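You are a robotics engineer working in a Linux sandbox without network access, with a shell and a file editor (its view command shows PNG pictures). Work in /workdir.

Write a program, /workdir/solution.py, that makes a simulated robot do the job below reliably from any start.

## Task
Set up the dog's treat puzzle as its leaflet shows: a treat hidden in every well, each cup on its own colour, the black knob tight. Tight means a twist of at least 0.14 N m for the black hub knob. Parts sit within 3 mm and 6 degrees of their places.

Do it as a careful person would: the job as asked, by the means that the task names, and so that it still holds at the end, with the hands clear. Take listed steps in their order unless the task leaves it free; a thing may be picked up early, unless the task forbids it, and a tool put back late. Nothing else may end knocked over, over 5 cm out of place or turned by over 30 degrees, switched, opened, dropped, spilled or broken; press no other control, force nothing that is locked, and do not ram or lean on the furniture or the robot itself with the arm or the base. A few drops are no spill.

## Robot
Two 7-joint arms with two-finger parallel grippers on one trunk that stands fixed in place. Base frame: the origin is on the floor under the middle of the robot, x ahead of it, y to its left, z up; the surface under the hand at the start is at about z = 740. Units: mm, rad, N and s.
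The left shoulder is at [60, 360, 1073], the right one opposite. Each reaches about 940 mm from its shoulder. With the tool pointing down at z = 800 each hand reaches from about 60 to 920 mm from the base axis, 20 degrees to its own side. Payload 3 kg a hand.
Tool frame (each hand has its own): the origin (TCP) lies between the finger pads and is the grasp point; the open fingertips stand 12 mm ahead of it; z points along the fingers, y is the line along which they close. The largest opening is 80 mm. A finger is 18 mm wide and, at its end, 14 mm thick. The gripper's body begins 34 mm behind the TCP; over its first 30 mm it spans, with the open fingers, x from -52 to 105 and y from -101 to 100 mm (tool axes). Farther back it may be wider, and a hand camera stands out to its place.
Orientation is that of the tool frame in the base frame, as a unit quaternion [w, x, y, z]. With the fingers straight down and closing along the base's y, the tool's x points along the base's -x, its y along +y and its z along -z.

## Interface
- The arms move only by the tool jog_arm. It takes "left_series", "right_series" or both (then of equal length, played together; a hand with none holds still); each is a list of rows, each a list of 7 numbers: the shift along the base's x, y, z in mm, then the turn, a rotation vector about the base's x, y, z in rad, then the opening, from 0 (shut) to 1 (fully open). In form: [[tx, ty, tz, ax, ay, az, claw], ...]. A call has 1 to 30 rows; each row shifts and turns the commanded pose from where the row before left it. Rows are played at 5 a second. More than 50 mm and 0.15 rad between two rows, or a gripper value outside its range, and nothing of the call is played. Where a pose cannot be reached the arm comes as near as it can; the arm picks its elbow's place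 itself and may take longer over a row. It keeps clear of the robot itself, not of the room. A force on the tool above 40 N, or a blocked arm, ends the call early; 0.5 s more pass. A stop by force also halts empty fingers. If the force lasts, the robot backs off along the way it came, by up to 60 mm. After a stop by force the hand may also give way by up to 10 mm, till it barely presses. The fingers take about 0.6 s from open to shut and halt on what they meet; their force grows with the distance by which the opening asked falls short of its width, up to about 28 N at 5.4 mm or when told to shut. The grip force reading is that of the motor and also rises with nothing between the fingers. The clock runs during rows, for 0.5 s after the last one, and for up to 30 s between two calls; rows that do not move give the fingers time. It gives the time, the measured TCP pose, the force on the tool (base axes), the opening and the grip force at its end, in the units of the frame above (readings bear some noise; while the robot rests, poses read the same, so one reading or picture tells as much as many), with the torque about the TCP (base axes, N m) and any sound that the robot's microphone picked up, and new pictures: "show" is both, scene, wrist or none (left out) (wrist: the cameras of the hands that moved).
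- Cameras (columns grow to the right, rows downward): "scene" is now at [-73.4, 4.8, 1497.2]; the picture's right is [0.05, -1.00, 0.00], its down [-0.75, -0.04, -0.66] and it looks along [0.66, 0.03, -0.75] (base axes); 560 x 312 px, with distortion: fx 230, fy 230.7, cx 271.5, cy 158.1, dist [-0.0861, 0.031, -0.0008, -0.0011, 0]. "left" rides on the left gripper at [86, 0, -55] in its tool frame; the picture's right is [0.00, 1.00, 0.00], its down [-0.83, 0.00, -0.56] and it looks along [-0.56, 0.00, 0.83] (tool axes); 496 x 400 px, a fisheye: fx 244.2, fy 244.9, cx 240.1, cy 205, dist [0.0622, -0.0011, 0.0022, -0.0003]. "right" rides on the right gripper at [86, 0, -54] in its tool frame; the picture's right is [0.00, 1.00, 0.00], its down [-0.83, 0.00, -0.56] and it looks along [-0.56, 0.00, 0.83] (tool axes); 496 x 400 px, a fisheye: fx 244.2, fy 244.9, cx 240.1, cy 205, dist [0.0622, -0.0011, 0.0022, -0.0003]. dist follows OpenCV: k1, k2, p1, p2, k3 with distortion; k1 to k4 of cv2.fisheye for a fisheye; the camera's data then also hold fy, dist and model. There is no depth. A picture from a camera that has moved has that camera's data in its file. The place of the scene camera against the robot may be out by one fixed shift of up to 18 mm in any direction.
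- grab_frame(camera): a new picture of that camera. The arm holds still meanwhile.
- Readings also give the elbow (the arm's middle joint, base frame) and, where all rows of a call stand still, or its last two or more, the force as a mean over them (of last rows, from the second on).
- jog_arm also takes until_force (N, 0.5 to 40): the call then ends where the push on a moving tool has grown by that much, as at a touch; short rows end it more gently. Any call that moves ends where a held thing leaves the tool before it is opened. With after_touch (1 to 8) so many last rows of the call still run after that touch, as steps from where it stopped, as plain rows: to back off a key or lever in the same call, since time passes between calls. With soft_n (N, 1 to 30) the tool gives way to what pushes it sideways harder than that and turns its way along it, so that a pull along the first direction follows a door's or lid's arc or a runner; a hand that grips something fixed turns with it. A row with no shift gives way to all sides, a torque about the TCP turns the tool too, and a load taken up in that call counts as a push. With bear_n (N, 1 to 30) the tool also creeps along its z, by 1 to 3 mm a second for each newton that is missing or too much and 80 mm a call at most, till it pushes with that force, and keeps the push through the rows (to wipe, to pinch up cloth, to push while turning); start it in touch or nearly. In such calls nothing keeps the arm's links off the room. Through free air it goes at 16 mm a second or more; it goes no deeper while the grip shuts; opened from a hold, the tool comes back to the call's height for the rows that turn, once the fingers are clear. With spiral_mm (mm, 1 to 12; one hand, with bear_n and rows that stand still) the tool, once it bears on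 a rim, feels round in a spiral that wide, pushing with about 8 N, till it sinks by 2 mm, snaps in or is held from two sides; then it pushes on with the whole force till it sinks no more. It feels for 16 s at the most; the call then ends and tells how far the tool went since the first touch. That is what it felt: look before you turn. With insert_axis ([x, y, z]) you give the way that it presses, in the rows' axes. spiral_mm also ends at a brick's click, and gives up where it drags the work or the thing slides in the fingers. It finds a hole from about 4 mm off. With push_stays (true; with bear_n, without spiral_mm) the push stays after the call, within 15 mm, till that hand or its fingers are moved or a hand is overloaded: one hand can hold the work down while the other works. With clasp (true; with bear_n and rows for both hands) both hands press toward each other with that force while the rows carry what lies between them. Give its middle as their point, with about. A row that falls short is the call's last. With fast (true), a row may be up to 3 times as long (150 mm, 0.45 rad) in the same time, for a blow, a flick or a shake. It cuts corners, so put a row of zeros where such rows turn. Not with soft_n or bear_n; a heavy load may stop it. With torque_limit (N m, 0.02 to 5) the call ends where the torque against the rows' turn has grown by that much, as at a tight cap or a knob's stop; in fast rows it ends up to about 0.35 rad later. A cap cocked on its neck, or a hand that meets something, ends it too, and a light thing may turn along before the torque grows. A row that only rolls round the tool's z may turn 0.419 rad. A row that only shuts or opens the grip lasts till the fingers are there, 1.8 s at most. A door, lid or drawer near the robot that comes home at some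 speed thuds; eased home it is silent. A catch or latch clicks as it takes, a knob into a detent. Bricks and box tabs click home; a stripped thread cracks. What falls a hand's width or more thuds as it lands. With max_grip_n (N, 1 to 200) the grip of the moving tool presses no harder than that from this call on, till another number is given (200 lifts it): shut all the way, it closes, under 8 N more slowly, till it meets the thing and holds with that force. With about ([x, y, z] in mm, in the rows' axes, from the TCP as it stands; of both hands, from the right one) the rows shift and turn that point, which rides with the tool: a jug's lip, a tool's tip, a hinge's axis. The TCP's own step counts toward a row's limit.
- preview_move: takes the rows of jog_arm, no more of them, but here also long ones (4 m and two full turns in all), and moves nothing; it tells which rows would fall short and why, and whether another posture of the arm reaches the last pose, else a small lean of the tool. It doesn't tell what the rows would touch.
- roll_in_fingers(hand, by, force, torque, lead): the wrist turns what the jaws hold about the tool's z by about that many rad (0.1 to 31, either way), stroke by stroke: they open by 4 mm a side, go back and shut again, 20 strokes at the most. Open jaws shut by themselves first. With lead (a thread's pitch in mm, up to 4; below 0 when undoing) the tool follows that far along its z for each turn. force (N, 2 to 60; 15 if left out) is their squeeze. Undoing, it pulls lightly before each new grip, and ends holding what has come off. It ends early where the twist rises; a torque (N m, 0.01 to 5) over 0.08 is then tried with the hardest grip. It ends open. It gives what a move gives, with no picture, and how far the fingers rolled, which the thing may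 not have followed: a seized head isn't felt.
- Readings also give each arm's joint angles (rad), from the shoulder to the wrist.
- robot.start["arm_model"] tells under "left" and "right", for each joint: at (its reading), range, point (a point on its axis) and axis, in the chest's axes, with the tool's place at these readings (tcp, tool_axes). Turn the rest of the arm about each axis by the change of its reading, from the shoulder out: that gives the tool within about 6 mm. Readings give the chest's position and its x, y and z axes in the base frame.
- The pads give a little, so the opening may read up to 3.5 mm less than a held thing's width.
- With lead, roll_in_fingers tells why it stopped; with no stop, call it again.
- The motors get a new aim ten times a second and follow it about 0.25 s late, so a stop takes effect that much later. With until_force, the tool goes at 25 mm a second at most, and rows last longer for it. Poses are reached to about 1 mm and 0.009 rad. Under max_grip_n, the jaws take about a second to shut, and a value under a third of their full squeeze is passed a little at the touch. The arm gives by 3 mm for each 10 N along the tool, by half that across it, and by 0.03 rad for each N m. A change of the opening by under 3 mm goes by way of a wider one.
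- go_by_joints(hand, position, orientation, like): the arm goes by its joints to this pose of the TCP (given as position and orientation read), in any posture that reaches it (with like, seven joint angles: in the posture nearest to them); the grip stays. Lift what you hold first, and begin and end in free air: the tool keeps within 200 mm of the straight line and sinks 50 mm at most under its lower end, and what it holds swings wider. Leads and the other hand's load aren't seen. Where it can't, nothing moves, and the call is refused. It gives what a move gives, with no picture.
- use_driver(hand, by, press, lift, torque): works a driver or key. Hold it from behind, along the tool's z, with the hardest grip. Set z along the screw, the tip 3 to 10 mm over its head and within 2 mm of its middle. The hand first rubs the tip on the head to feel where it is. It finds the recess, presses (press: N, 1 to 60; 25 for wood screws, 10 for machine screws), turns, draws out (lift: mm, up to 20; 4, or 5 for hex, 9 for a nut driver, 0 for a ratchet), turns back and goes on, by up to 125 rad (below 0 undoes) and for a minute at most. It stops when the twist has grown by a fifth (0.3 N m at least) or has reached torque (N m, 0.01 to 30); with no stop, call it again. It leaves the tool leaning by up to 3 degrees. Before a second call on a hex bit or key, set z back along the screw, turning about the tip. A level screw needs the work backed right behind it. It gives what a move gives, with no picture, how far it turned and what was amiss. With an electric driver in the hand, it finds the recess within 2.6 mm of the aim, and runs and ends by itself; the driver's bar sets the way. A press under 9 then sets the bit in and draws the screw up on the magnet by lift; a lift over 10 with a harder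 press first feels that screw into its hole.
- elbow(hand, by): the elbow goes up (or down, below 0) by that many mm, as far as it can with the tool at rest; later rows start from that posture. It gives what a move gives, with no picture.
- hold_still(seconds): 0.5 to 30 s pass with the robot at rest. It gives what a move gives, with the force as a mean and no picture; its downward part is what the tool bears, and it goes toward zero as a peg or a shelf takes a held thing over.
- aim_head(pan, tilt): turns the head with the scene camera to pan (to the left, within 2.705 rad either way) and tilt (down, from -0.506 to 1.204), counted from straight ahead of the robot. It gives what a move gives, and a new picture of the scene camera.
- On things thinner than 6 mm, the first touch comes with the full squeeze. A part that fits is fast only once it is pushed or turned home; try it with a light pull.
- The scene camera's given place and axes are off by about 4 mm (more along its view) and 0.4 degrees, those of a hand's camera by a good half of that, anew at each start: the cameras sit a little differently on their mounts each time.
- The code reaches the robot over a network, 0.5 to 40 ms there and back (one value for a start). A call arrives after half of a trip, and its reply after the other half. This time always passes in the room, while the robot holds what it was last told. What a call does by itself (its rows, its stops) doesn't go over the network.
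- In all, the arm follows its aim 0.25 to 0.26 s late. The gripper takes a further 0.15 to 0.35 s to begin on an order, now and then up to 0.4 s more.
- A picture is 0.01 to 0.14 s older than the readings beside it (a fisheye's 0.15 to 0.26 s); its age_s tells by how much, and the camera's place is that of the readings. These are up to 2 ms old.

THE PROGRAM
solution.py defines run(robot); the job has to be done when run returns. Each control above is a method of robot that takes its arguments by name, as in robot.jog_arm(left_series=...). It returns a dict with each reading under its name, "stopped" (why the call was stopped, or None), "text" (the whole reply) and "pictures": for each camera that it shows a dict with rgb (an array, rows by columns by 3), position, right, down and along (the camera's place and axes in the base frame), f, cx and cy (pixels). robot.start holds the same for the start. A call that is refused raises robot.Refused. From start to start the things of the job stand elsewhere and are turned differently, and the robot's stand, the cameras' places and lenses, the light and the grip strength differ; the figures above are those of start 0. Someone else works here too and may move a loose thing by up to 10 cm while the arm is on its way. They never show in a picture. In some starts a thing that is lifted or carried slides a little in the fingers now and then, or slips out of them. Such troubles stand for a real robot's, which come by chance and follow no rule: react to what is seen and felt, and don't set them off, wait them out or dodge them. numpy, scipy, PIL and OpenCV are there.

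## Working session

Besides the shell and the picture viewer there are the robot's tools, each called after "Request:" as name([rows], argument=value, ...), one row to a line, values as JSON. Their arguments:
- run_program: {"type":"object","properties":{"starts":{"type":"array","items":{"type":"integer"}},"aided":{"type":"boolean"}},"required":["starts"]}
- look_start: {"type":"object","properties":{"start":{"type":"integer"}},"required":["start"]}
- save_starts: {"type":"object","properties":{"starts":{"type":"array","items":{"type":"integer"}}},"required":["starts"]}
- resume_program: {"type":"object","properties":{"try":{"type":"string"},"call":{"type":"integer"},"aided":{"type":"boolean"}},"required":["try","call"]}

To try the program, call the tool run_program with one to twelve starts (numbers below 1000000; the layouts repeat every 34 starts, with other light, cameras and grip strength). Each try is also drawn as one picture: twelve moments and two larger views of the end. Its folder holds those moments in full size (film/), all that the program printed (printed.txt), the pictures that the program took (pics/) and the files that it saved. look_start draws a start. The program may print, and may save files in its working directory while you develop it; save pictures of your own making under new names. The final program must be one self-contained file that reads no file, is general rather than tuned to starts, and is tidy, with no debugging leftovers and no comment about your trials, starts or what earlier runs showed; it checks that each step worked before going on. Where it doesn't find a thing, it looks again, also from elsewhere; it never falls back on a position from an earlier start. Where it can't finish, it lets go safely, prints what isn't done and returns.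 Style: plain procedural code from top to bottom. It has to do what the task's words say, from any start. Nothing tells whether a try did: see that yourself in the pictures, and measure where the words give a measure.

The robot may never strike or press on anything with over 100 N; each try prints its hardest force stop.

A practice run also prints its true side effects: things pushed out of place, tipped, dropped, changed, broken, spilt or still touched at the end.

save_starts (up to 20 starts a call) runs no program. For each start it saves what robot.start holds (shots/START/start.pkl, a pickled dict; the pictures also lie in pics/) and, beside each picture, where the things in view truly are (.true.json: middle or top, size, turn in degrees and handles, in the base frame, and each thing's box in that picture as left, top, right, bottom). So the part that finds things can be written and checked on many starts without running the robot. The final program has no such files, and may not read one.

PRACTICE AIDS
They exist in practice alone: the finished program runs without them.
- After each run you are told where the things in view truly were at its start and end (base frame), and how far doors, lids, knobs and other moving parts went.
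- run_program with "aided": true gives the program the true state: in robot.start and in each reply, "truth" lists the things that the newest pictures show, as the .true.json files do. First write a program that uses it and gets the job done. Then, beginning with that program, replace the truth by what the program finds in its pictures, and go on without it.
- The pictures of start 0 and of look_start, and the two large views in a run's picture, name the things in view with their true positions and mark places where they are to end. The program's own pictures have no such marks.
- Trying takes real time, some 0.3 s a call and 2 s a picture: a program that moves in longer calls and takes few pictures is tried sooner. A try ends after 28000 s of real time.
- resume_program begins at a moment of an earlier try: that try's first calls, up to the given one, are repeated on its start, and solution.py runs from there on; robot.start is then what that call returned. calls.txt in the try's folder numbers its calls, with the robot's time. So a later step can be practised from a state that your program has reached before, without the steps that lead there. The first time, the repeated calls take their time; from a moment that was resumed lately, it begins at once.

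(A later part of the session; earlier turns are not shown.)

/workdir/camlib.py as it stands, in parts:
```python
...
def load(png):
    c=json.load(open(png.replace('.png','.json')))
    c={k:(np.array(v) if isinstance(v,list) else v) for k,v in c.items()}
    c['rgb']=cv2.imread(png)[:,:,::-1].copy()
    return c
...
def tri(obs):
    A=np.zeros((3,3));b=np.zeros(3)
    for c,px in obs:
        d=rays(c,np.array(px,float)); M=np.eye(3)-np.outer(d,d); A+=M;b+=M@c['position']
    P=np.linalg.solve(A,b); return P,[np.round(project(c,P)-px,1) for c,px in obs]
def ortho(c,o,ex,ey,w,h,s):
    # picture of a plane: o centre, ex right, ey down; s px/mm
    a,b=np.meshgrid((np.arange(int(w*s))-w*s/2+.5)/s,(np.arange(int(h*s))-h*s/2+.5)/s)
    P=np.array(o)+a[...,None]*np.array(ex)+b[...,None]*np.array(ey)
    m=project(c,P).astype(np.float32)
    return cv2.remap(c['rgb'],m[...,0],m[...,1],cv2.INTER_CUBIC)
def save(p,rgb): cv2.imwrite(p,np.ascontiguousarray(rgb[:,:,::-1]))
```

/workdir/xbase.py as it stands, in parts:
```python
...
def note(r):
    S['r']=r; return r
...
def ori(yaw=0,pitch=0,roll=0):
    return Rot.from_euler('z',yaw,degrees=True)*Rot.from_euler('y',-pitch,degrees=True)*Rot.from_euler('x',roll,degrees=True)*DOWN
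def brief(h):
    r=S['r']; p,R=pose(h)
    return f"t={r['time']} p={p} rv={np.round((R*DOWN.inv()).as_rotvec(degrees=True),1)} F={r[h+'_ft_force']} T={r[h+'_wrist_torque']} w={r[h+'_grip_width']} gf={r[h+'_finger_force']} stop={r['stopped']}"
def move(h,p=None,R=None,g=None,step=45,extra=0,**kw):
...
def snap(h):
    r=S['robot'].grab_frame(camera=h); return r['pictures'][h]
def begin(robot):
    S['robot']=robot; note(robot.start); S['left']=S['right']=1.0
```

View /workdir/view/a.png

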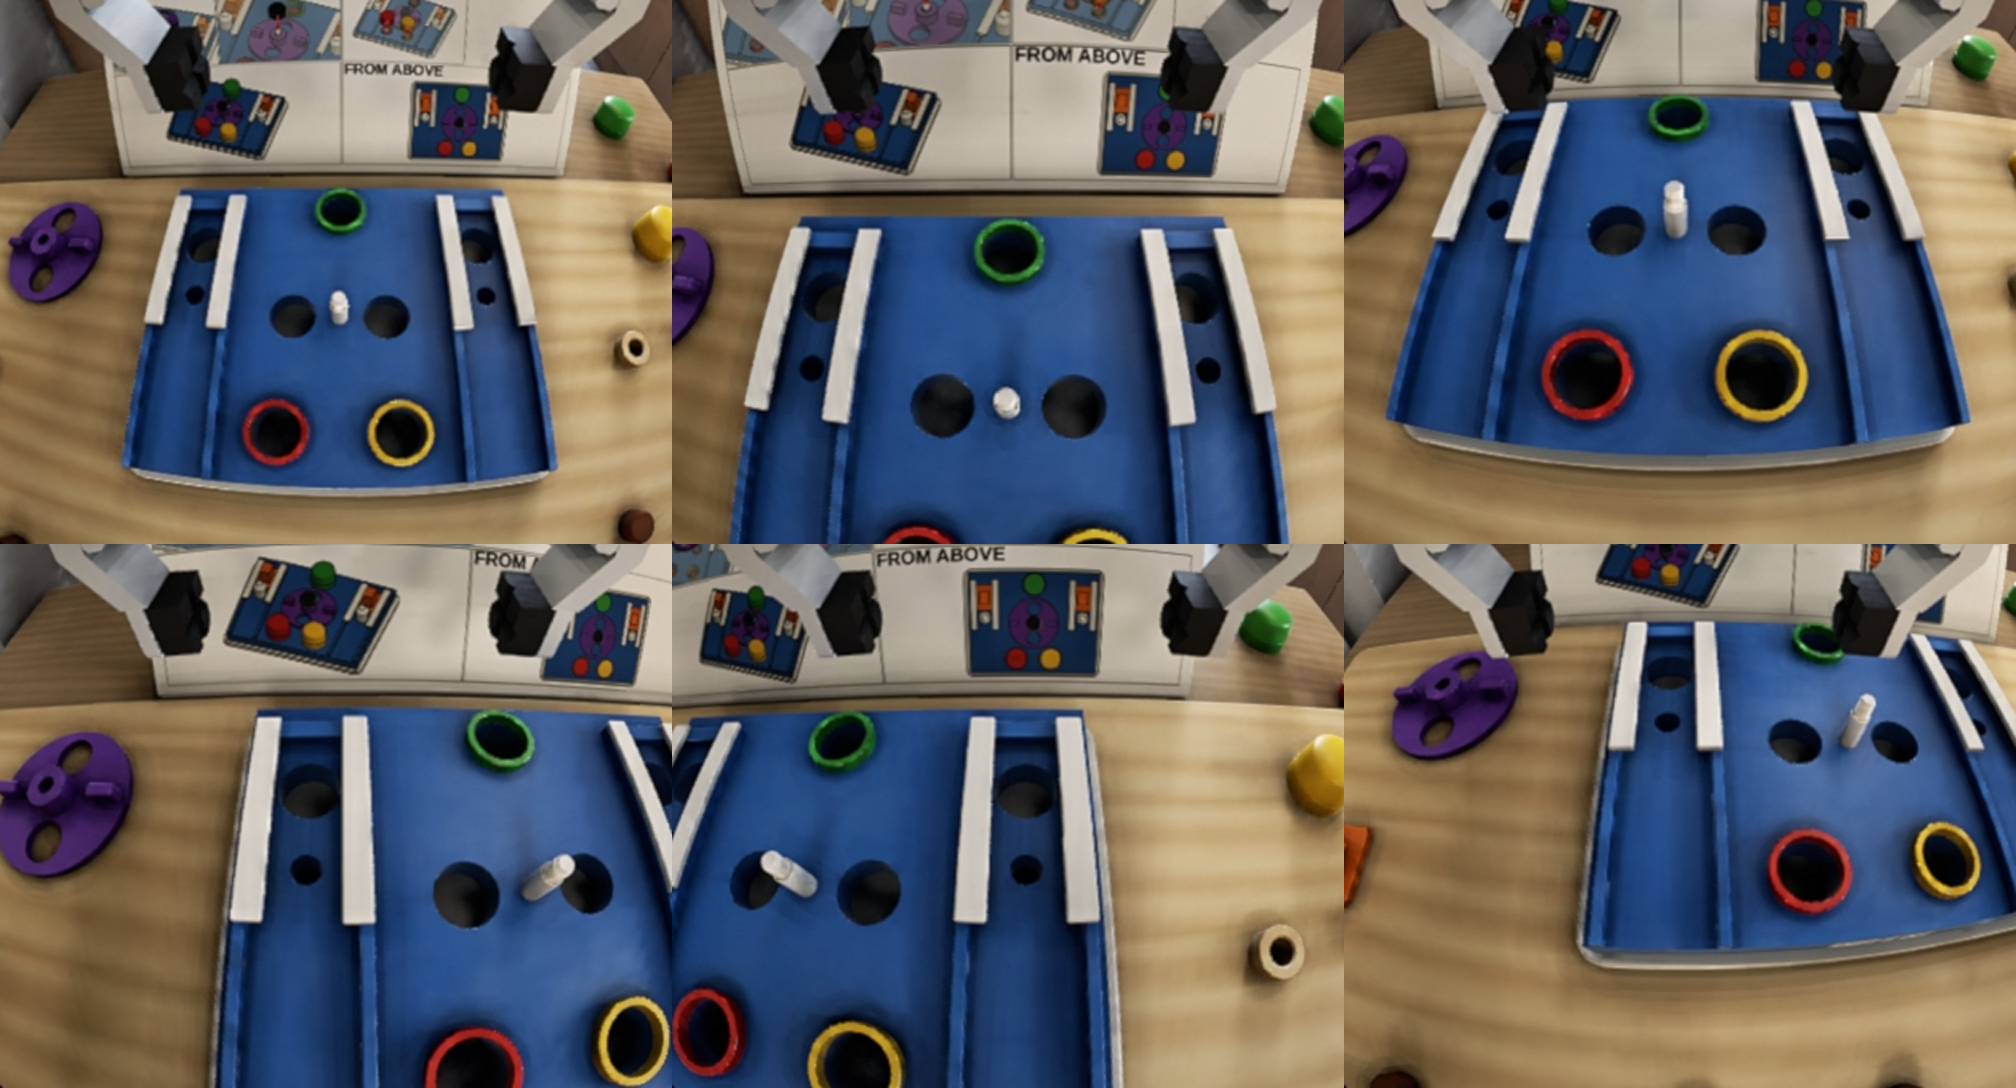

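View /workdir/view/b.png

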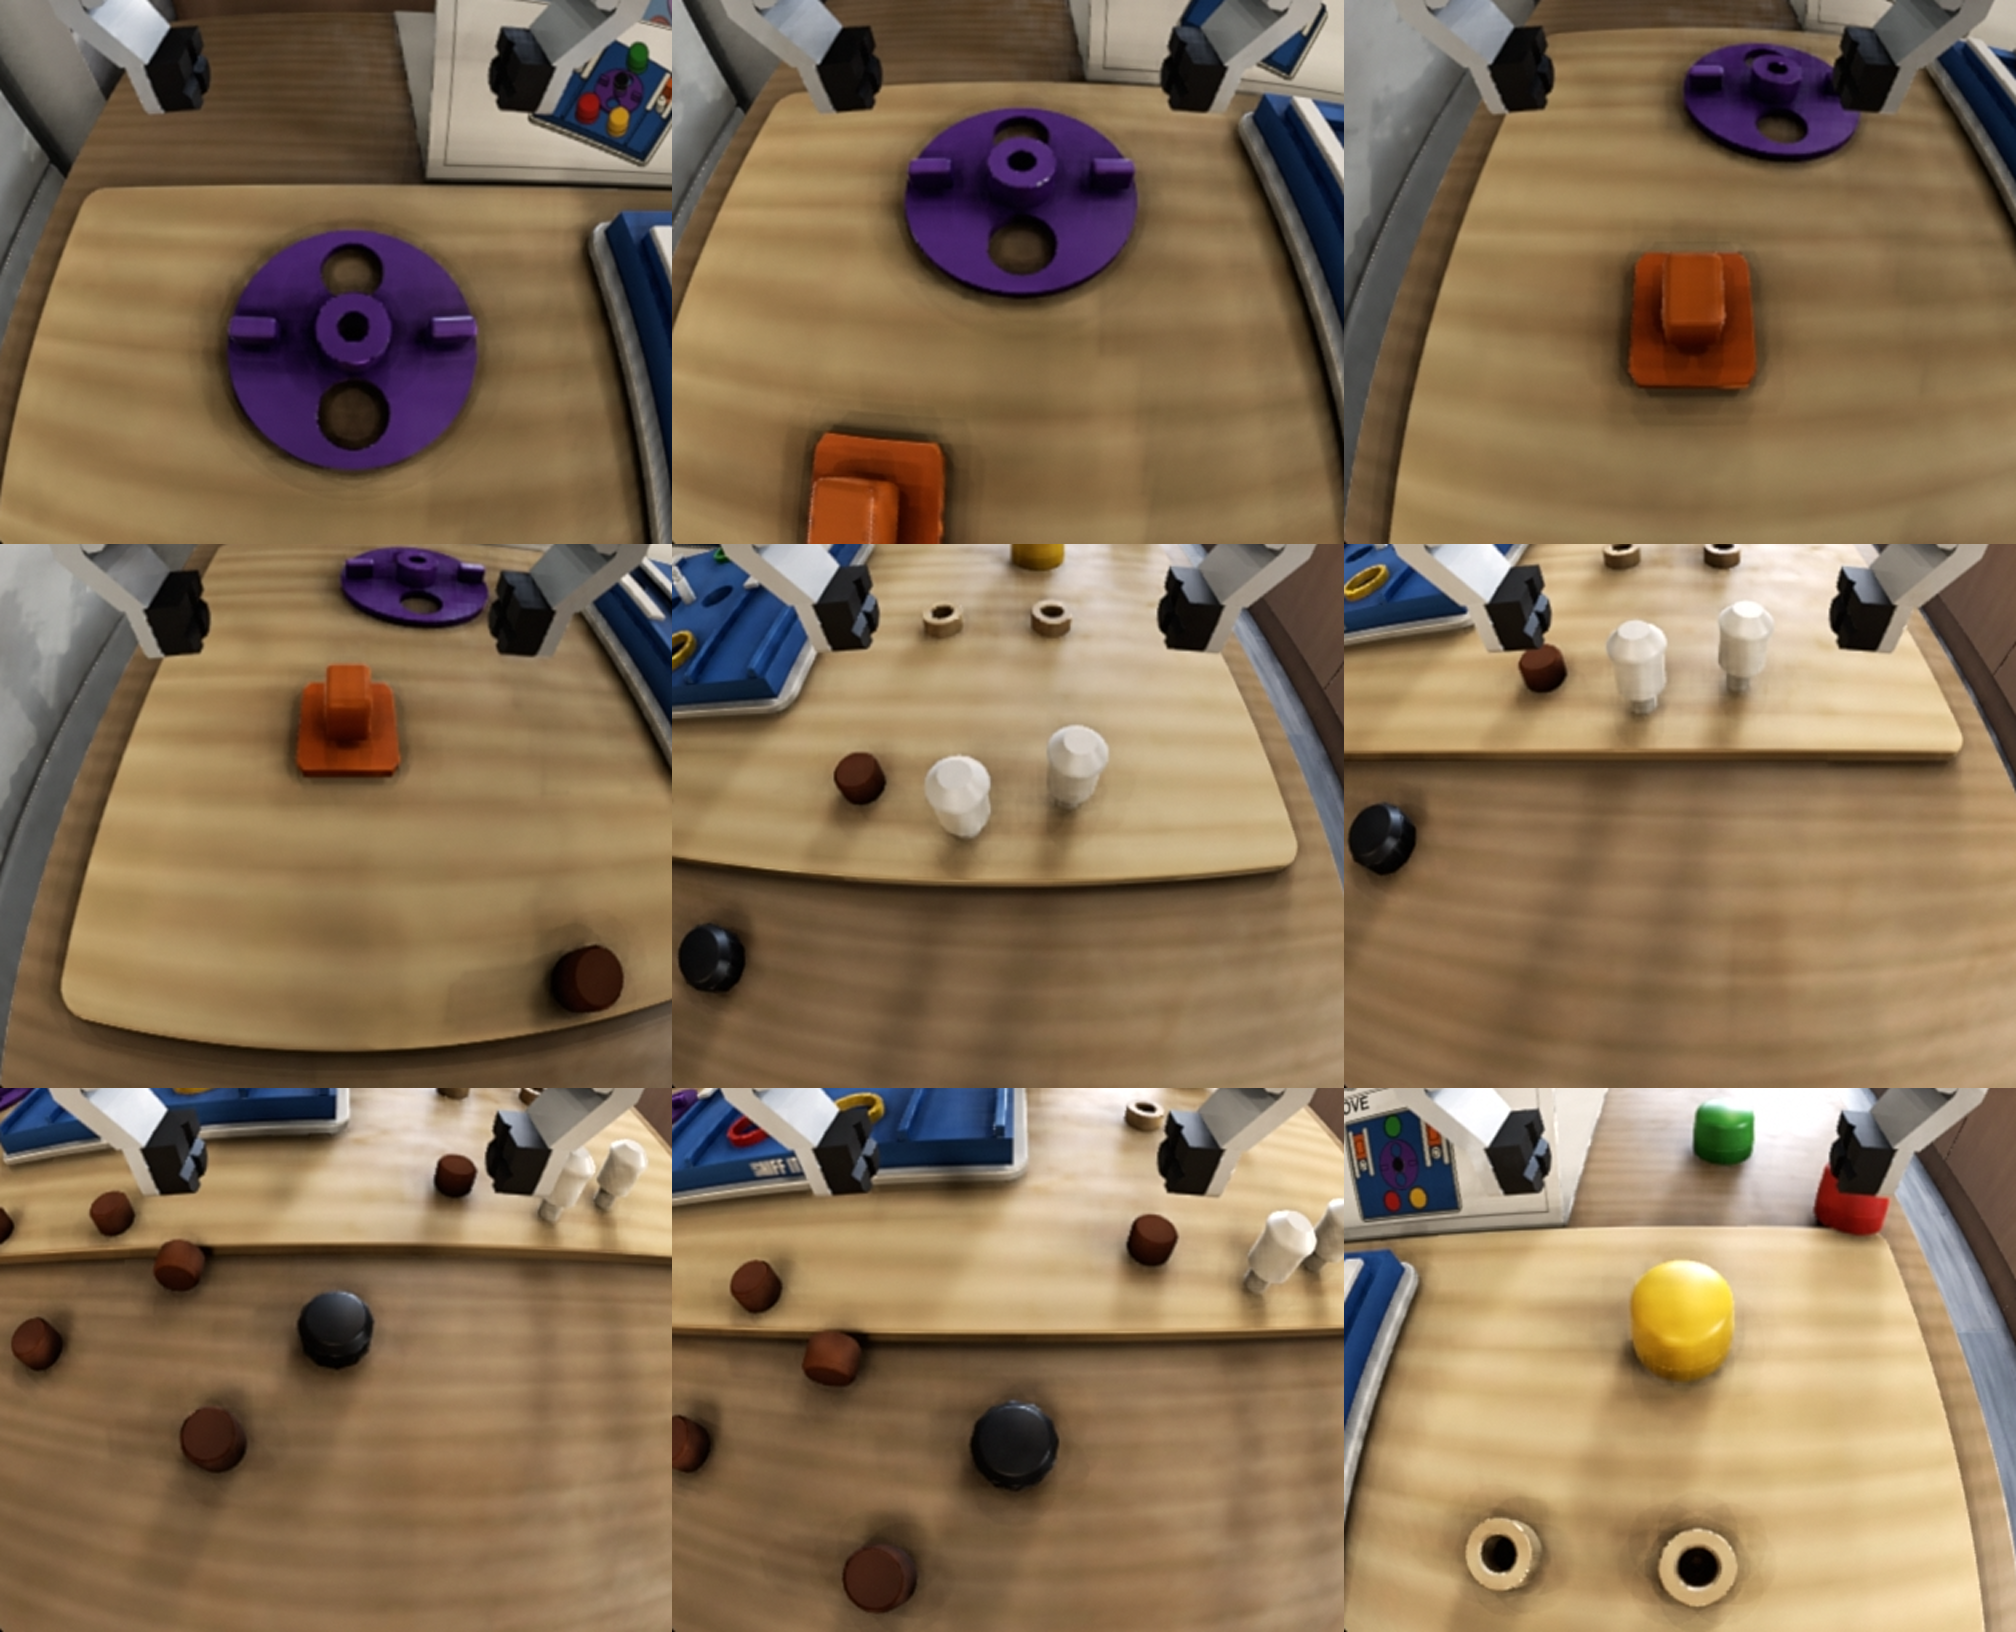

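```bash
cd /workdir; cat > x2.py <<'E'
def run(robot):
    begin(robot)
    h='left'
    move('right',[500,-350,1050])
    def rel(rows,**kw):
        note(robot.jog_arm(left_series=rows,**kw)); print(rows[0],len(rows),brief(h))
    def hs(t=0.5):
        note(robot.hold_still(seconds=t)); print('  hold',brief(h))
    print(brief(h))
    rel([[0,-45,0,0,0,0,1]]*4); hs(); hs(); hs()
    rel([[0,45,0,0,0,0,1]]*4); rel([[0,0,0,0,0,0,1]]); hs()
    rel([[0,-45,0,0,0,0,1]]*4); rel([[25,0,-25,0,0,0,1]]*4); hs();hs()
    rel([[0,1,0,0,0,0,1]]);hs()
    rel([[0,1,0,0,0,0,1]]);hs()
    rel([[0,-0.5,0,0,0,0,1]]);hs()
    rel([[0,-0.5,0,0,0,0,1]]);hs()
    rel([[0.5,0,0,0,0,0,1]]);hs()
    rel([[0,0,0.5,0,0,0,1]]);hs()
    rel([[0,0,-0.5,0,0,0,1]]);hs()
    rel([[0,-40,0,0,0,0,1]]*2+[[0,0,0,0,0,0,1]]*2);hs()
    rel([[0,40,0,0,0,0,1]]*2+[[0,0,0,0,0,0,1]]*4);hs()
    def view(h,p,R):
        move(h,p,R,extra=3); note(robot.hold_still(seconds=0.5)); c=snap(h); print('pic',c['position'],c['age_s'],brief(h))
    for p,R in [([700,95,930],ori()),([680,95,870],ori()),([620,95,850],ori()),([720,185,850],ori()),([660,185,830],ori()),([720,5,850],ori()),([600,185,830],ori()),([640,120,860],ori(-90)),([680,180,830],ori(-90)),([660,95,880],ori(-90)),([660,60,880],ori(-45)),([640,95,850],ori(0,20))]:
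        view('left',p,R)
    move('left',[640,95,900],ori())
    view('left',[585,360,810],ori(0))
    view('left',[585,397,810],ori(-90))
    view('left',[585,380,810],ori(-90,25))
    view('left',[560,397,800],ori(0,25))
    view('left',[680,352,800],ori(0,25))
    move('left',[560,397,1000],ori())
    move('right',[450,-160,850])
    view('right',[470,-150,830],ori(0,0))
    view('right',[455,-160,800],ori(0,30))
    move('right',[420,-25,850])
    view('right',[390,-25,785],ori(0,30))
    move('right',[420,-25,900])
    move('right',[650,-178,900])
    view('right',[670,-178,810],ori(0,30))
    move('right',[650,-178,900])
E
cat xbase.py x2.py > solution.py
```

```text
(no output)
```

Request:
run_program(starts=[0])

```text
start 0: the program ran to its end; ended at 111 s after 100 calls; force stops 0; side effects: none; picture: runs/005_start0/film.png
truly, at the start (base frame, mm): liver treat middle [369.0, 18.0, 748.0], turned 26.0 degrees; liver treat middle [504.0, -88.0, 757.0], turned -47.0 degrees; liver treat middle [446.0, 48.0, 751.0], turned -89.0 degrees; liver treat middle [404.0, 114.0, 748.0], turned -31.0 degrees; liver treat middle [477.0, 184.0, 757.0], turned -15.0 degrees; liver treat middle [475.0, 318.0, 757.0], turned -25.0 degrees; liver treat middle [478.0, 94.0, 757.0], turned 144.0 degrees; red hiding cup middle [808.0, -280.0, 762.0], turned 22.0 degrees; yellow hiding cup middle [720.0, -178.0, 766.0], turned -90.0 degrees; green hiding cup middle [880.0, -207.0, 757.0], turned -149.0 degrees; orange sliding cover middle [384.0, 255.0, 755.0], turned 160.0 degrees; white locking peg middle [498.0, -183.0, 771.0], turned -158.0 degrees; orange sliding cover middle [585.0, 397.0, 764.0], turned -90.0 degrees; white locking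 peg middle [484.0, -139.0, 771.0], turned 2.0 degrees; purple spinner wheel middle [710.0, 352.0, 759.0], turned -90.0 degrees; black hub knob middle [416.0, -25.0, 749.0], turned 2.0 degrees
truly, at the end (base frame, mm): liver treat middle [369.0, 18.0, 748.0], turned 26.0 degrees; liver treat middle [504.0, -88.0, 757.0], turned -47.0 degrees; liver treat middle [446.0, 48.0, 751.0], turned -89.0 degrees; liver treat middle [404.0, 114.0, 748.0], turned -31.0 degrees; liver treat middle [477.0, 184.0, 757.0], turned -15.0 degrees; liver treat middle [475.0, 318.0, 757.0], turned -25.0 degrees; liver treat middle [478.0, 94.0, 757.0], turned 144.0 degrees; red hiding cup middle [808.0, -280.0, 762.0], turned 22.0 degrees; yellow hiding cup middle [720.0, -178.0, 766.0], turned -90.0 degrees; green hiding cup middle [880.0, -207.0, 757.0], turned -149.0 degrees; orange sliding cover middle [384.0, 255.0, 755.0], turned 160.0 degrees; white locking peg middle [498.0, -183.0, 771.0], turned -158.0 degrees; orange sliding cover middle [585.0, 397.0, 764.0], turned -90.0 degrees; white locking peg middle [484.0, -139.0, 771.0], turned 2.0 degrees; purple spinner wheel middle [710.0, 352.0, 759.0], turned -90.0 degrees; black hub knob middle [416.0, -25.0, 749.0], turned 2.0 degrees
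.  396.7 813.3] 0.238 t=87.0 p=[559.8 396.8 800.9] rv=[ -0.1 -25.2   0.2] F=[0.2, 0.4, -0.4] T=[-0.01, 0.03, 0.04] w=80.0 gf=0.0 stop=None
left -> [680. 352. 800.] t=88.9 p=[681.1 352.2 800.5] rv=[  0.1 -24.8   0.1] F=[0.0, -0.4, -0.3] T=[0.02, 0.01, 0.01] w=80.0 gf=0.1 stop=None
pic [580.2 352.4 813.7] 0.242 t=89.9 p=[681.  352.3 800.5] rv=[  0.1 -24.8   0.1] F=[-0.6, -0.4, -0.4] T=[0.02, 0.02, 0.02] w=80.0 gf=0.1 stop=None
left -> [ 560.  397. 1000.] t=91.7 p=[559.  398.1 998.1] rv=[-0.2 -0.3 -0.2] F=[0.6, 0.8, -0.5] T=[0.0, -0.02, 0.02] w=80.0 gf=0.1 stop=None
right -> [ 450. -160.  850.] t=93.8 p=[ 447.2 -161.1  850.3] rv=[-0.1  0.   0. ] F=[-0.6, -0.4, -0.7] T=[-0.01, -0.02, 0.02] w=79.9 gf=0.0 stop=None
right -> [ 470. -150.  830.] t=95.1 p=[ 471.4 -150.   829.7] rv=[0. 0. 0.] F=[-0.5, 0.5, 0.7] T=[0.03, 0.0, -0.01] w=79.9 gf=0.1 stop=None
pic [ 386.2 -150.   884.3] 0.243 t=96.2 p=[ 471.4 -150.   829.7] rv=[0. 0. 0.] F=[1.0, -0.2, 0.4] T=[-0.02, -0.01, -0.03] w=79.9 gf=0.1 stop=None
right -> [ 455. -160.  800.] t=98.3 p=[ 455.5 -160.6  800.2] rv=[  0.2 -30.1   0. ] F=[0.1, -0.3, -0.7] T=[-0.02, -0.01, 0.03] w=79.9 gf=0.0 stop=None
pic [ 354.4 -160.3  803.6] 0.243 t=99.4 p=[ 455.5 -160.6  800.1] rv=[  0.2 -30.1   0. ] F=[-0.8, 0.9, -0.3] T=[0.01, -0.01, 0.01] w=79.9 gf=0.0 stop=None
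right -> [420. -25. 850.] t=100.8 p=[420.8 -24.7 850.6] rv=[  0.  -30.1  -0.1] F=[0.1, 0.7, 0.7] T=[0.01, -0.01, 0.01] w=79.9 gf=0.1 stop=None
right -> [390. -25. 785.] t=102.3 p=[389.6 -23.6 783.1] rv=[  0.2 -29.7   0.2] F=[-0.7, -0.6, -0.1] T=[-0.01, -0.02, -0.01] w=79.9 gf=0.0 stop=None
pic [288.8 -23.8 787.7] 0.248 t=103.3 p=[389.6 -23.6 783.2] rv=[  0.2 -29.7   0.2] F=[0.8, 0.1, -0.3] T=[0.02, 0.02, 0.02] w=79.9 gf=0.0 stop=None
right -> [420. -25. 900.] t=104.7 p=[423.6 -23.9 898.7] rv=[  0.1 -29.5   0.2] F=[-0.2, 0.5, 0.5] T=[0.01, 0.0, -0.01] w=79.9 gf=0.1 stop=None
right -> [ 650. -178.  900.] t=106.6 p=[ 647.4 -179.6  903.8] rv=[  0.2 -29.5   0.3] F=[0.1, 0.0, 0.2] T=[0.01, 0.0, -0.01] w=79.9 gf=0.0 stop=None
right -> [ 670. -178.  810.] t=108.3 p=[ 667.  -177.5  807.3] rv=[  0.1 -30.2  -0.2] F=[-0.3, 0.4, -0.4] T=[-0.03, -0.02, 0.0] w=79.9 gf=0.2 stop=None
pic [ 566.2 -177.2  811.2] 0.236 t=109.4 p=[ 667.  -177.5  807.3] rv=[  0.1 -30.2  -0.2] F=[-0.1, 0.1, -0.8] T=[-0.02, -0.02, -0.01] w=79.9 gf=0.1 stop=None
right -> [ 650. -178.  900.] t=110.5 p=[ 651.8 -179.1  897.9] rv=[  0.1 -30.2  -0.2] F=[-0.5, -0.3, -0.5] T=[-0.04, -0.01, -0.01] w=79.9 gf=0.0 stop=None
```

```bash
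cd /workdir; head -32 runs/005_start0/printed.txt | cut -c1-150; ls runs/005_start0/pics/*.png
```

```text
right -> [ 500. -350. 1050.] t=1.6 p=[ 500.4 -348.9 1050.4] rv=[ 0.2 -0.1  0.1] F=[0.4, 0.5, -0.1] T=[-0.03, 0.0, 0.01] w=79.9 gf=0.0 stop=None
t=1.6 p=[ 552.9  351.9 1053.4] rv=[0. 0. 0.] F=[0.2, 0.6, -0.5] T=[-0.03, 0.0, 0.0] w=80.0 gf=0.1 stop=None
[0, -45, 0, 0, 0, 0, 1] 4 t=3.7 p=[ 552.5  175.3 1055.2] rv=[0. 0. 0.] F=[0.0, 0.0, 0.1] T=[-0.01, 0.0, 0.01] w=80.0 gf=0.2 stop=None
  hold t=4.7 p=[ 552.5  175.3 1054.9] rv=[0. 0. 0.] F=[0.5, -0.1, 0.0] T=[0.01, -0.02, 0.0] w=80.0 gf=0.2 stop=None
  hold t=5.7 p=[ 552.5  175.3 1055. ] rv=[0. 0. 0.] F=[0.4, -0.5, 0.8] T=[-0.03, 0.01, 0.02] w=80.0 gf=0.1 stop=None
  hold t=6.8 p=[ 552.5  175.3 1055. ] rv=[0. 0. 0.] F=[-0.6, -1.1, -1.0] T=[-0.01, 0.04, -0.01] w=80.0 gf=0.1 stop=None
[0, 45, 0, 0, 0, 0, 1] 4 t=8.8 p=[ 553.2  351.2 1055.3] rv=[0. 0. 0.] F=[-0.4, -0.1, 1.4] T=[-0.04, 0.0, 0.03] w=80.0 gf=0.0 stop=None
[0, 0, 0, 0, 0, 0, 1] 1 t=9.6 p=[ 553.2  351.1 1055.2] rv=[0. 0. 0.] F=[-0.5, -0.3, -0.2] T=[0.03, 0.02, 0.01] w=80.0 gf=0.0 stop=None
  hold t=10.6 p=[ 553.2  351.2 1055.3] rv=[0. 0. 0.] F=[0.5, -0.4, -0.2] T=[0.01, 0.01, 0.0] w=80.0 gf=0.1 stop=None
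[0, -45, 0, 0, 0, 0, 1] 4 t=11.9 p=[ 553.3  171.5 1054. ] rv=[0.2 0.  0. ] F=[0.0, 0.6, 0.6] T=[-0.06, 0.0, 0.0] w=80.0 gf=0.0 stop=None
[25, 0, -25, 0, 0, 0, 1] 4 t=13.3 p=[651.6 172.1 954.3] rv=[0.  0.1 0. ] F=[-0.2, 0.1, 0.5] T=[0.06, 0.0, -0.02] w=80.0 gf=0.0 stop=None
  hold t=14.3 p=[651.4 172.3 953.9] rv=[0. 0. 0.] F=[0.3, 0.3, 0.1] T=[-0.01, 0.01, -0.02] w=80.0 gf=0.1 stop=None
  hold t=15.4 p=[651.4 172.3 953.8] rv=[0. 0. 0.] F=[-0.7, -0.2, -0.4] T=[-0.02, 0.03, -0.03] w=80.0 gf=0.0 stop=None
[0, 1, 0, 0, 0, 0, 1] 1 t=16.1 p=[651.4 172.3 953.8] rv=[0. 0. 0.] F=[0.7, 1.0, -1.2] T=[0.03, 0.02, -0.02] w=80.0 gf=0.0 stop=None
  hold t=17.1 p=[651.3 172.3 953.8] rv=[0. 0. 0.] F=[-0.2, 0.5, -0.5] T=[0.02, 0.0, -0.02] w=80.0 gf=0.0 stop=None
[0, 1, 0, 0, 0, 0, 1] 1 t=17.9 p=[652.3 173.4 953.7] rv=[0. 0. 0.] F=[0.0, -0.4, 0.1] T=[-0.06, -0.01, -0.01] w=80.0 gf=0.1 stop=None
  hold t=18.9 p=[652.3 173.4 953.8] rv=[0. 0. 0.] F=[-0.4, 0.3, 0.0] T=[-0.02, 0.02, 0.01] w=80.0 gf=0.1 stop=None
[0, -0.5, 0, 0, 0, 0, 1] 1 t=19.6 p=[652.3 173.3 953.8] rv=[0. 0. 0.] F=[0.2, 0.5, 0.7] T=[-0.02, 0.03, 0.0] w=80.0 gf=0.2 stop=None
  hold t=20.7 p=[652.3 173.3 953.8] rv=[0. 0. 0.] F=[0.5, -0.3, -0.6] T=[-0.02, 0.0, -0.01] w=80.0 gf=0.0 stop=None
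[0, -0.5, 0, 0, 0, 0, 1] 1 t=21.4 p=[652.3 173.4 953.8] rv=[0. 0. 0.] F=[0.1, 0.0, 0.6] T=[0.03, 0.03, 0.0] w=80.0 gf=0.1 stop=None
  hold t=22.4 p=[652.3 173.3 953.8] rv=[0. 0. 0.] F=[-0.5, -0.3, 0.3] T=[-0.02, 0.03, -0.01] w=80.0 gf=0.0 stop=None
[0.5, 0, 0, 0, 0, 0, 1] 1 t=23.3 p=[652.4 172.8 953.8] rv=[0. 0. 0.] F=[0.1, -0.5, -0.3] T=[-0.02, 0.04, 0.0] w=80.0 gf=0.0 stop=None
  hold t=24.4 p=[652.4 172.5 953.7] rv=[0. 0. 0.] F=[-0.3, 0.0, 0.1] T=[0.01, 0.0, 0.0] w=80.0 gf=0.1 stop=None
[0, 0, 0.5, 0, 0, 0, 1] 1 t=25.1 p=[652.4 172.5 953.7] rv=[0. 0. 0.] F=[-0.7, 0.3, -0.3] T=[0.0, 0.0, 0.02] w=80.0 gf=0.1 stop=None
  hold t=26.1 p=[652.4 172.5 953.7] rv=[0. 0. 0.] F=[0.6, 0.5, -0.5] T=[0.01, -0.02, 0.01] w=80.0 gf=0.1 stop=None
[0, 0, -0.5, 0, 0, 0, 1] 1 t=26.9 p=[653.5 172.5 953.7] rv=[0. 0. 0.] F=[-0.7, -0.3, -0.7] T=[-0.02, 0.0, -0.01] w=80.0 gf=0.1 stop=None
  hold t=27.9 p=[653.5 172.5 953.8] rv=[0. 0. 0.] F=[-0.3, -0.3, -0.8] T=[-0.04, -0.03, 0.0] w=80.0 gf=0.0 stop=None
[0, -40, 0, 0, 0, 0, 1] 4 t=29.2 p=[653.1  93.8 954.2] rv=[0. 0. 0.] F=[-0.2, 0.0, -0.2] T=[-0.01, 0.03, 0.01] w=80.0 gf=0.1 stop=None
  hold t=30.3 p=[652.9  93.8 954.3] rv=[0. 0. 0.] F=[0.4, 0.2, -0.2] T=[0.02, 0.01, 0.04] w=80.0 gf=0.1 stop=None
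[0, 40, 0, 0, 0, 0, 1] 6 t=32.0 p=[652.2 172.8 954.7] rv=[0. 0. 0.] F=[-0.2, 0.5, 0.8] T=[-0.01, 0.0, -0.02] w=80.0 gf=0.0 stop=None
  hold t=33.0 p=[652.2 172.7 954.7] rv=[0. 0. 0.] F=[0.6, 0.1, 0.6] T=[0.01, 0.01, 0.0] w=80.0 gf=0.0 stop=None
left -> [700.  95. 930.] t=34.8 p=[700.2  94.7 928.1] rv=[0. 0. 0.] F=[0.5, 0.9, 0.4] T=[0.04, -0.03, 0.01] w=80.0 gf=0.0 stop=None
runs/005_start0/pics/000_left.png
runs/005_start0/pics/000_right.png
runs/005_start0/pics/000_scene.png
runs/005_start0/pics/039_left.png
runs/005_start0/pics/043_left.png
runs/005_start0/pics/046_left.png
runs/005_start0/pics/050_left.png
runs/005_start0/pics/053_left.png
runs/005_start0/pics/057_left.png
runs/005_start0/pics/060_left.png
runs/005_start0/pics/064_left.png
runs/005_start0/pics/067_left.png
runs/005_start0/pics/071_left.png
runs/005_start0/pics/074_left.png
runs/005_start0/pics/078_left.png
runs/005_start0/pics/083_left.png
runs/005_start0/pics/086_left.png
runs/005_start0/pics/090_left.png
runs/005_start0/pics/094_left.png
runs/005_start0/pics/097_left.png
runs/005_start0/pics/103_right.png
runs/005_start0/pics/107_right.png
runs/005_start0/pics/111_right.png
runs/005_start0/pics/117_right.png
```

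```bash
cd /workdir; python3 -c "
from camlib import *
d='runs/005_start0/pics/'
def g(n,k=1.6): return cv2.resize(load(d+n+'.png')['rgb'][::-1,::-1][20:360,40:460].copy(),None,fx=k,fy=k,interpolation=cv2.INTER_CUBIC)
a=[g(n) for n in ['060_left','067_left','078_left','086_left','090_left','094_left','097_left','107_right','111_right']]
save('view/b.png',np.vstack([np.hstack(a[i:i+3]) for i in (0,3,6)]))
"
```

```text
(no output)
```

View /workdir/view/b.png

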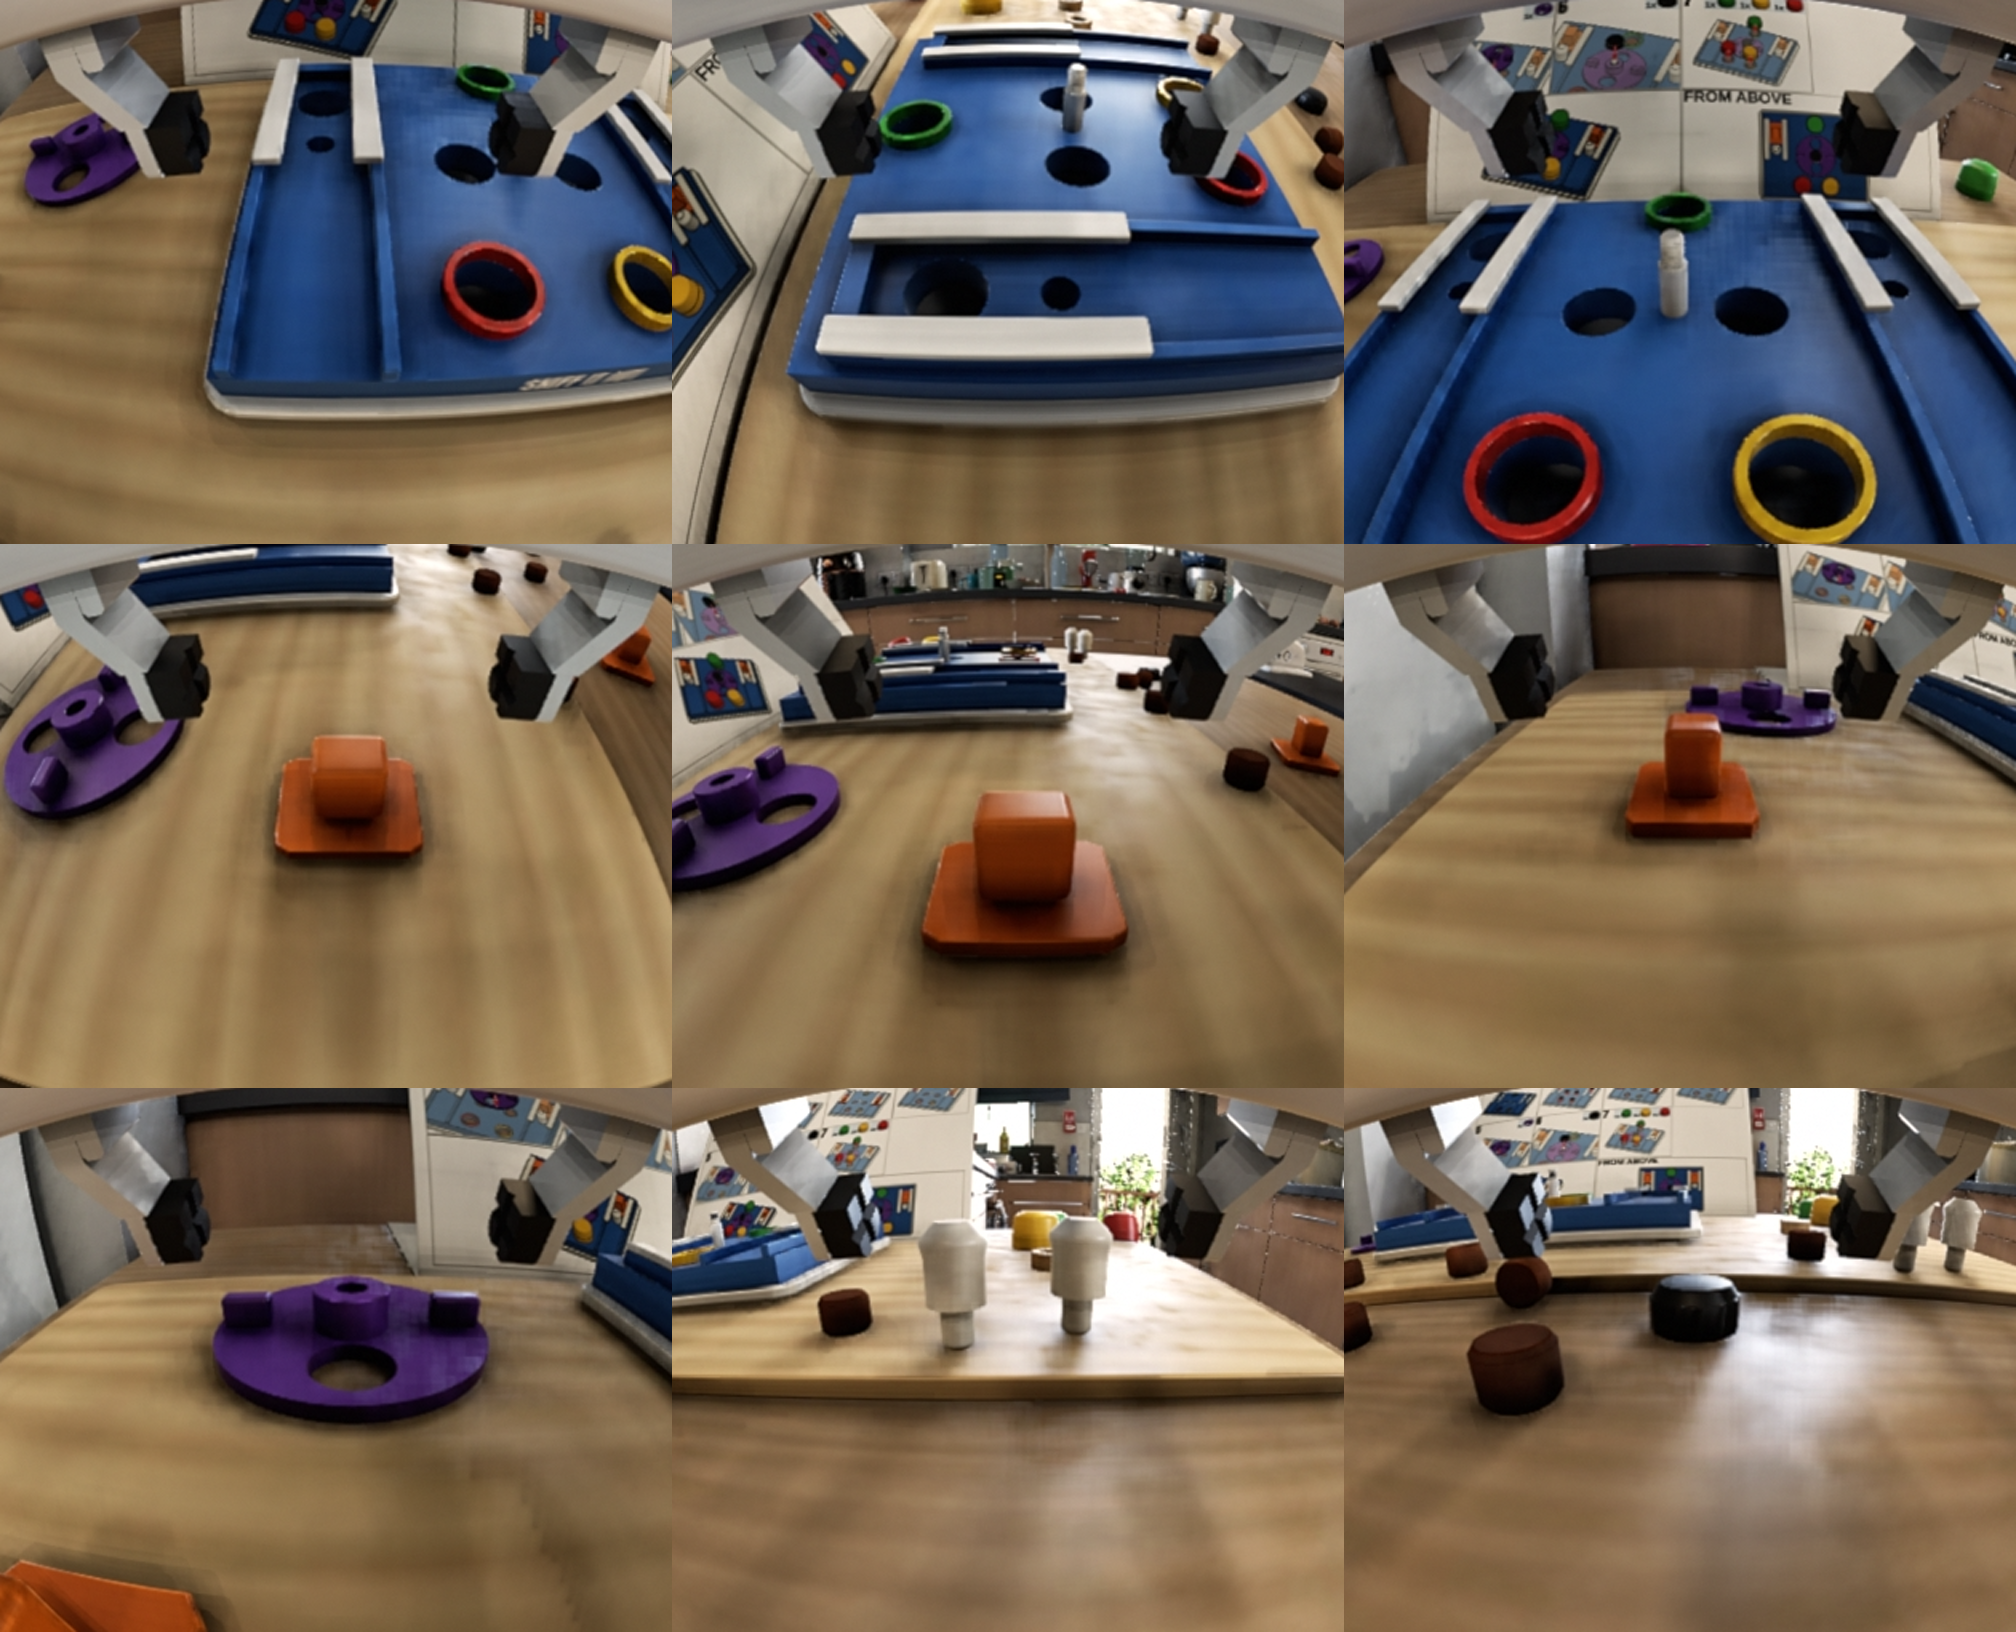

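```bash
cd /workdir; python3 -c "
from camlib import *
d='runs/005_start0/pics/'
L={n:load(d+n+'_left.png') for n in ['039','043','046','050','053','057','060','064','067','071','074','078']}
def u(x,y,col,row): return (495-(40+(x-672*col+.5)/1.6-.5),399-(20+(y-544*row+.5)/1.6-.5))
print('well',tri([(L['060'],u(465,163,0,0)),(L['067'],u(1078,165,1,0)),(L['078'],u(1599,311,2,0))]))
print('green',tri([(L['060'],u(484,78,0,0)),(L['067'],u(915,120,1,0)),(L['078'],u(1679,206,2,0))]))
print('peg',tri([(L['060'],u(320,144,0,0)),(L['067'],u(1061,293,1,0))]))
print('post',tri([(L['078'],u(1672,235,2,0)),(L['067'],u(1078,68,1,0))]))
print('rail',tri([(L['060'],u(355,158,0,0)),(L['067'],u(1130,236,1,0)),(L['078'],u(1461,306,2,0))]))
o=[ortho(L[n],[650,95,775],[0,-1,0],[-1,0,0],280,230,3) for n in ['039','043','071','074']]
for im in o:
    for x in range(0,840,60): im[:,x]=im[:,x]//2+60
    for y in range(345%60,690,60): im[y]=im[y]//2+60
save('view/a.png',np.vstack([np.hstack(o[:2]),np.hstack(o[2:])]))
"
```

```text
well (array([653.19763547, 129.72965521, 774.90145781]), [array([ 0.3, -1.2]), array([0.8, 1.4]), array([0.8, 0. ])])
green (array([730.48976861, 100.63807155, 780.84206647]), [array([-0.5, -0.3]), array([0.8, 1. ]), array([ 1. , -0.9])])
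peg (array([665.33283514, 196.6147449 , 775.17791492]), [array([ 1.2, -0.9]), array([0.8, 2. ])])
post (array([652.93382669, 100.60552341, 807.18968919]), [array([ 0.5, -1. ]), array([0.4, 0.8])])
rail (array([641.74291064, 180.3909281 , 785.6208283 ]), [array([ 0.4, -0.8]), array([1.6, 1.8]), array([ 1.2, -0.6])])
```

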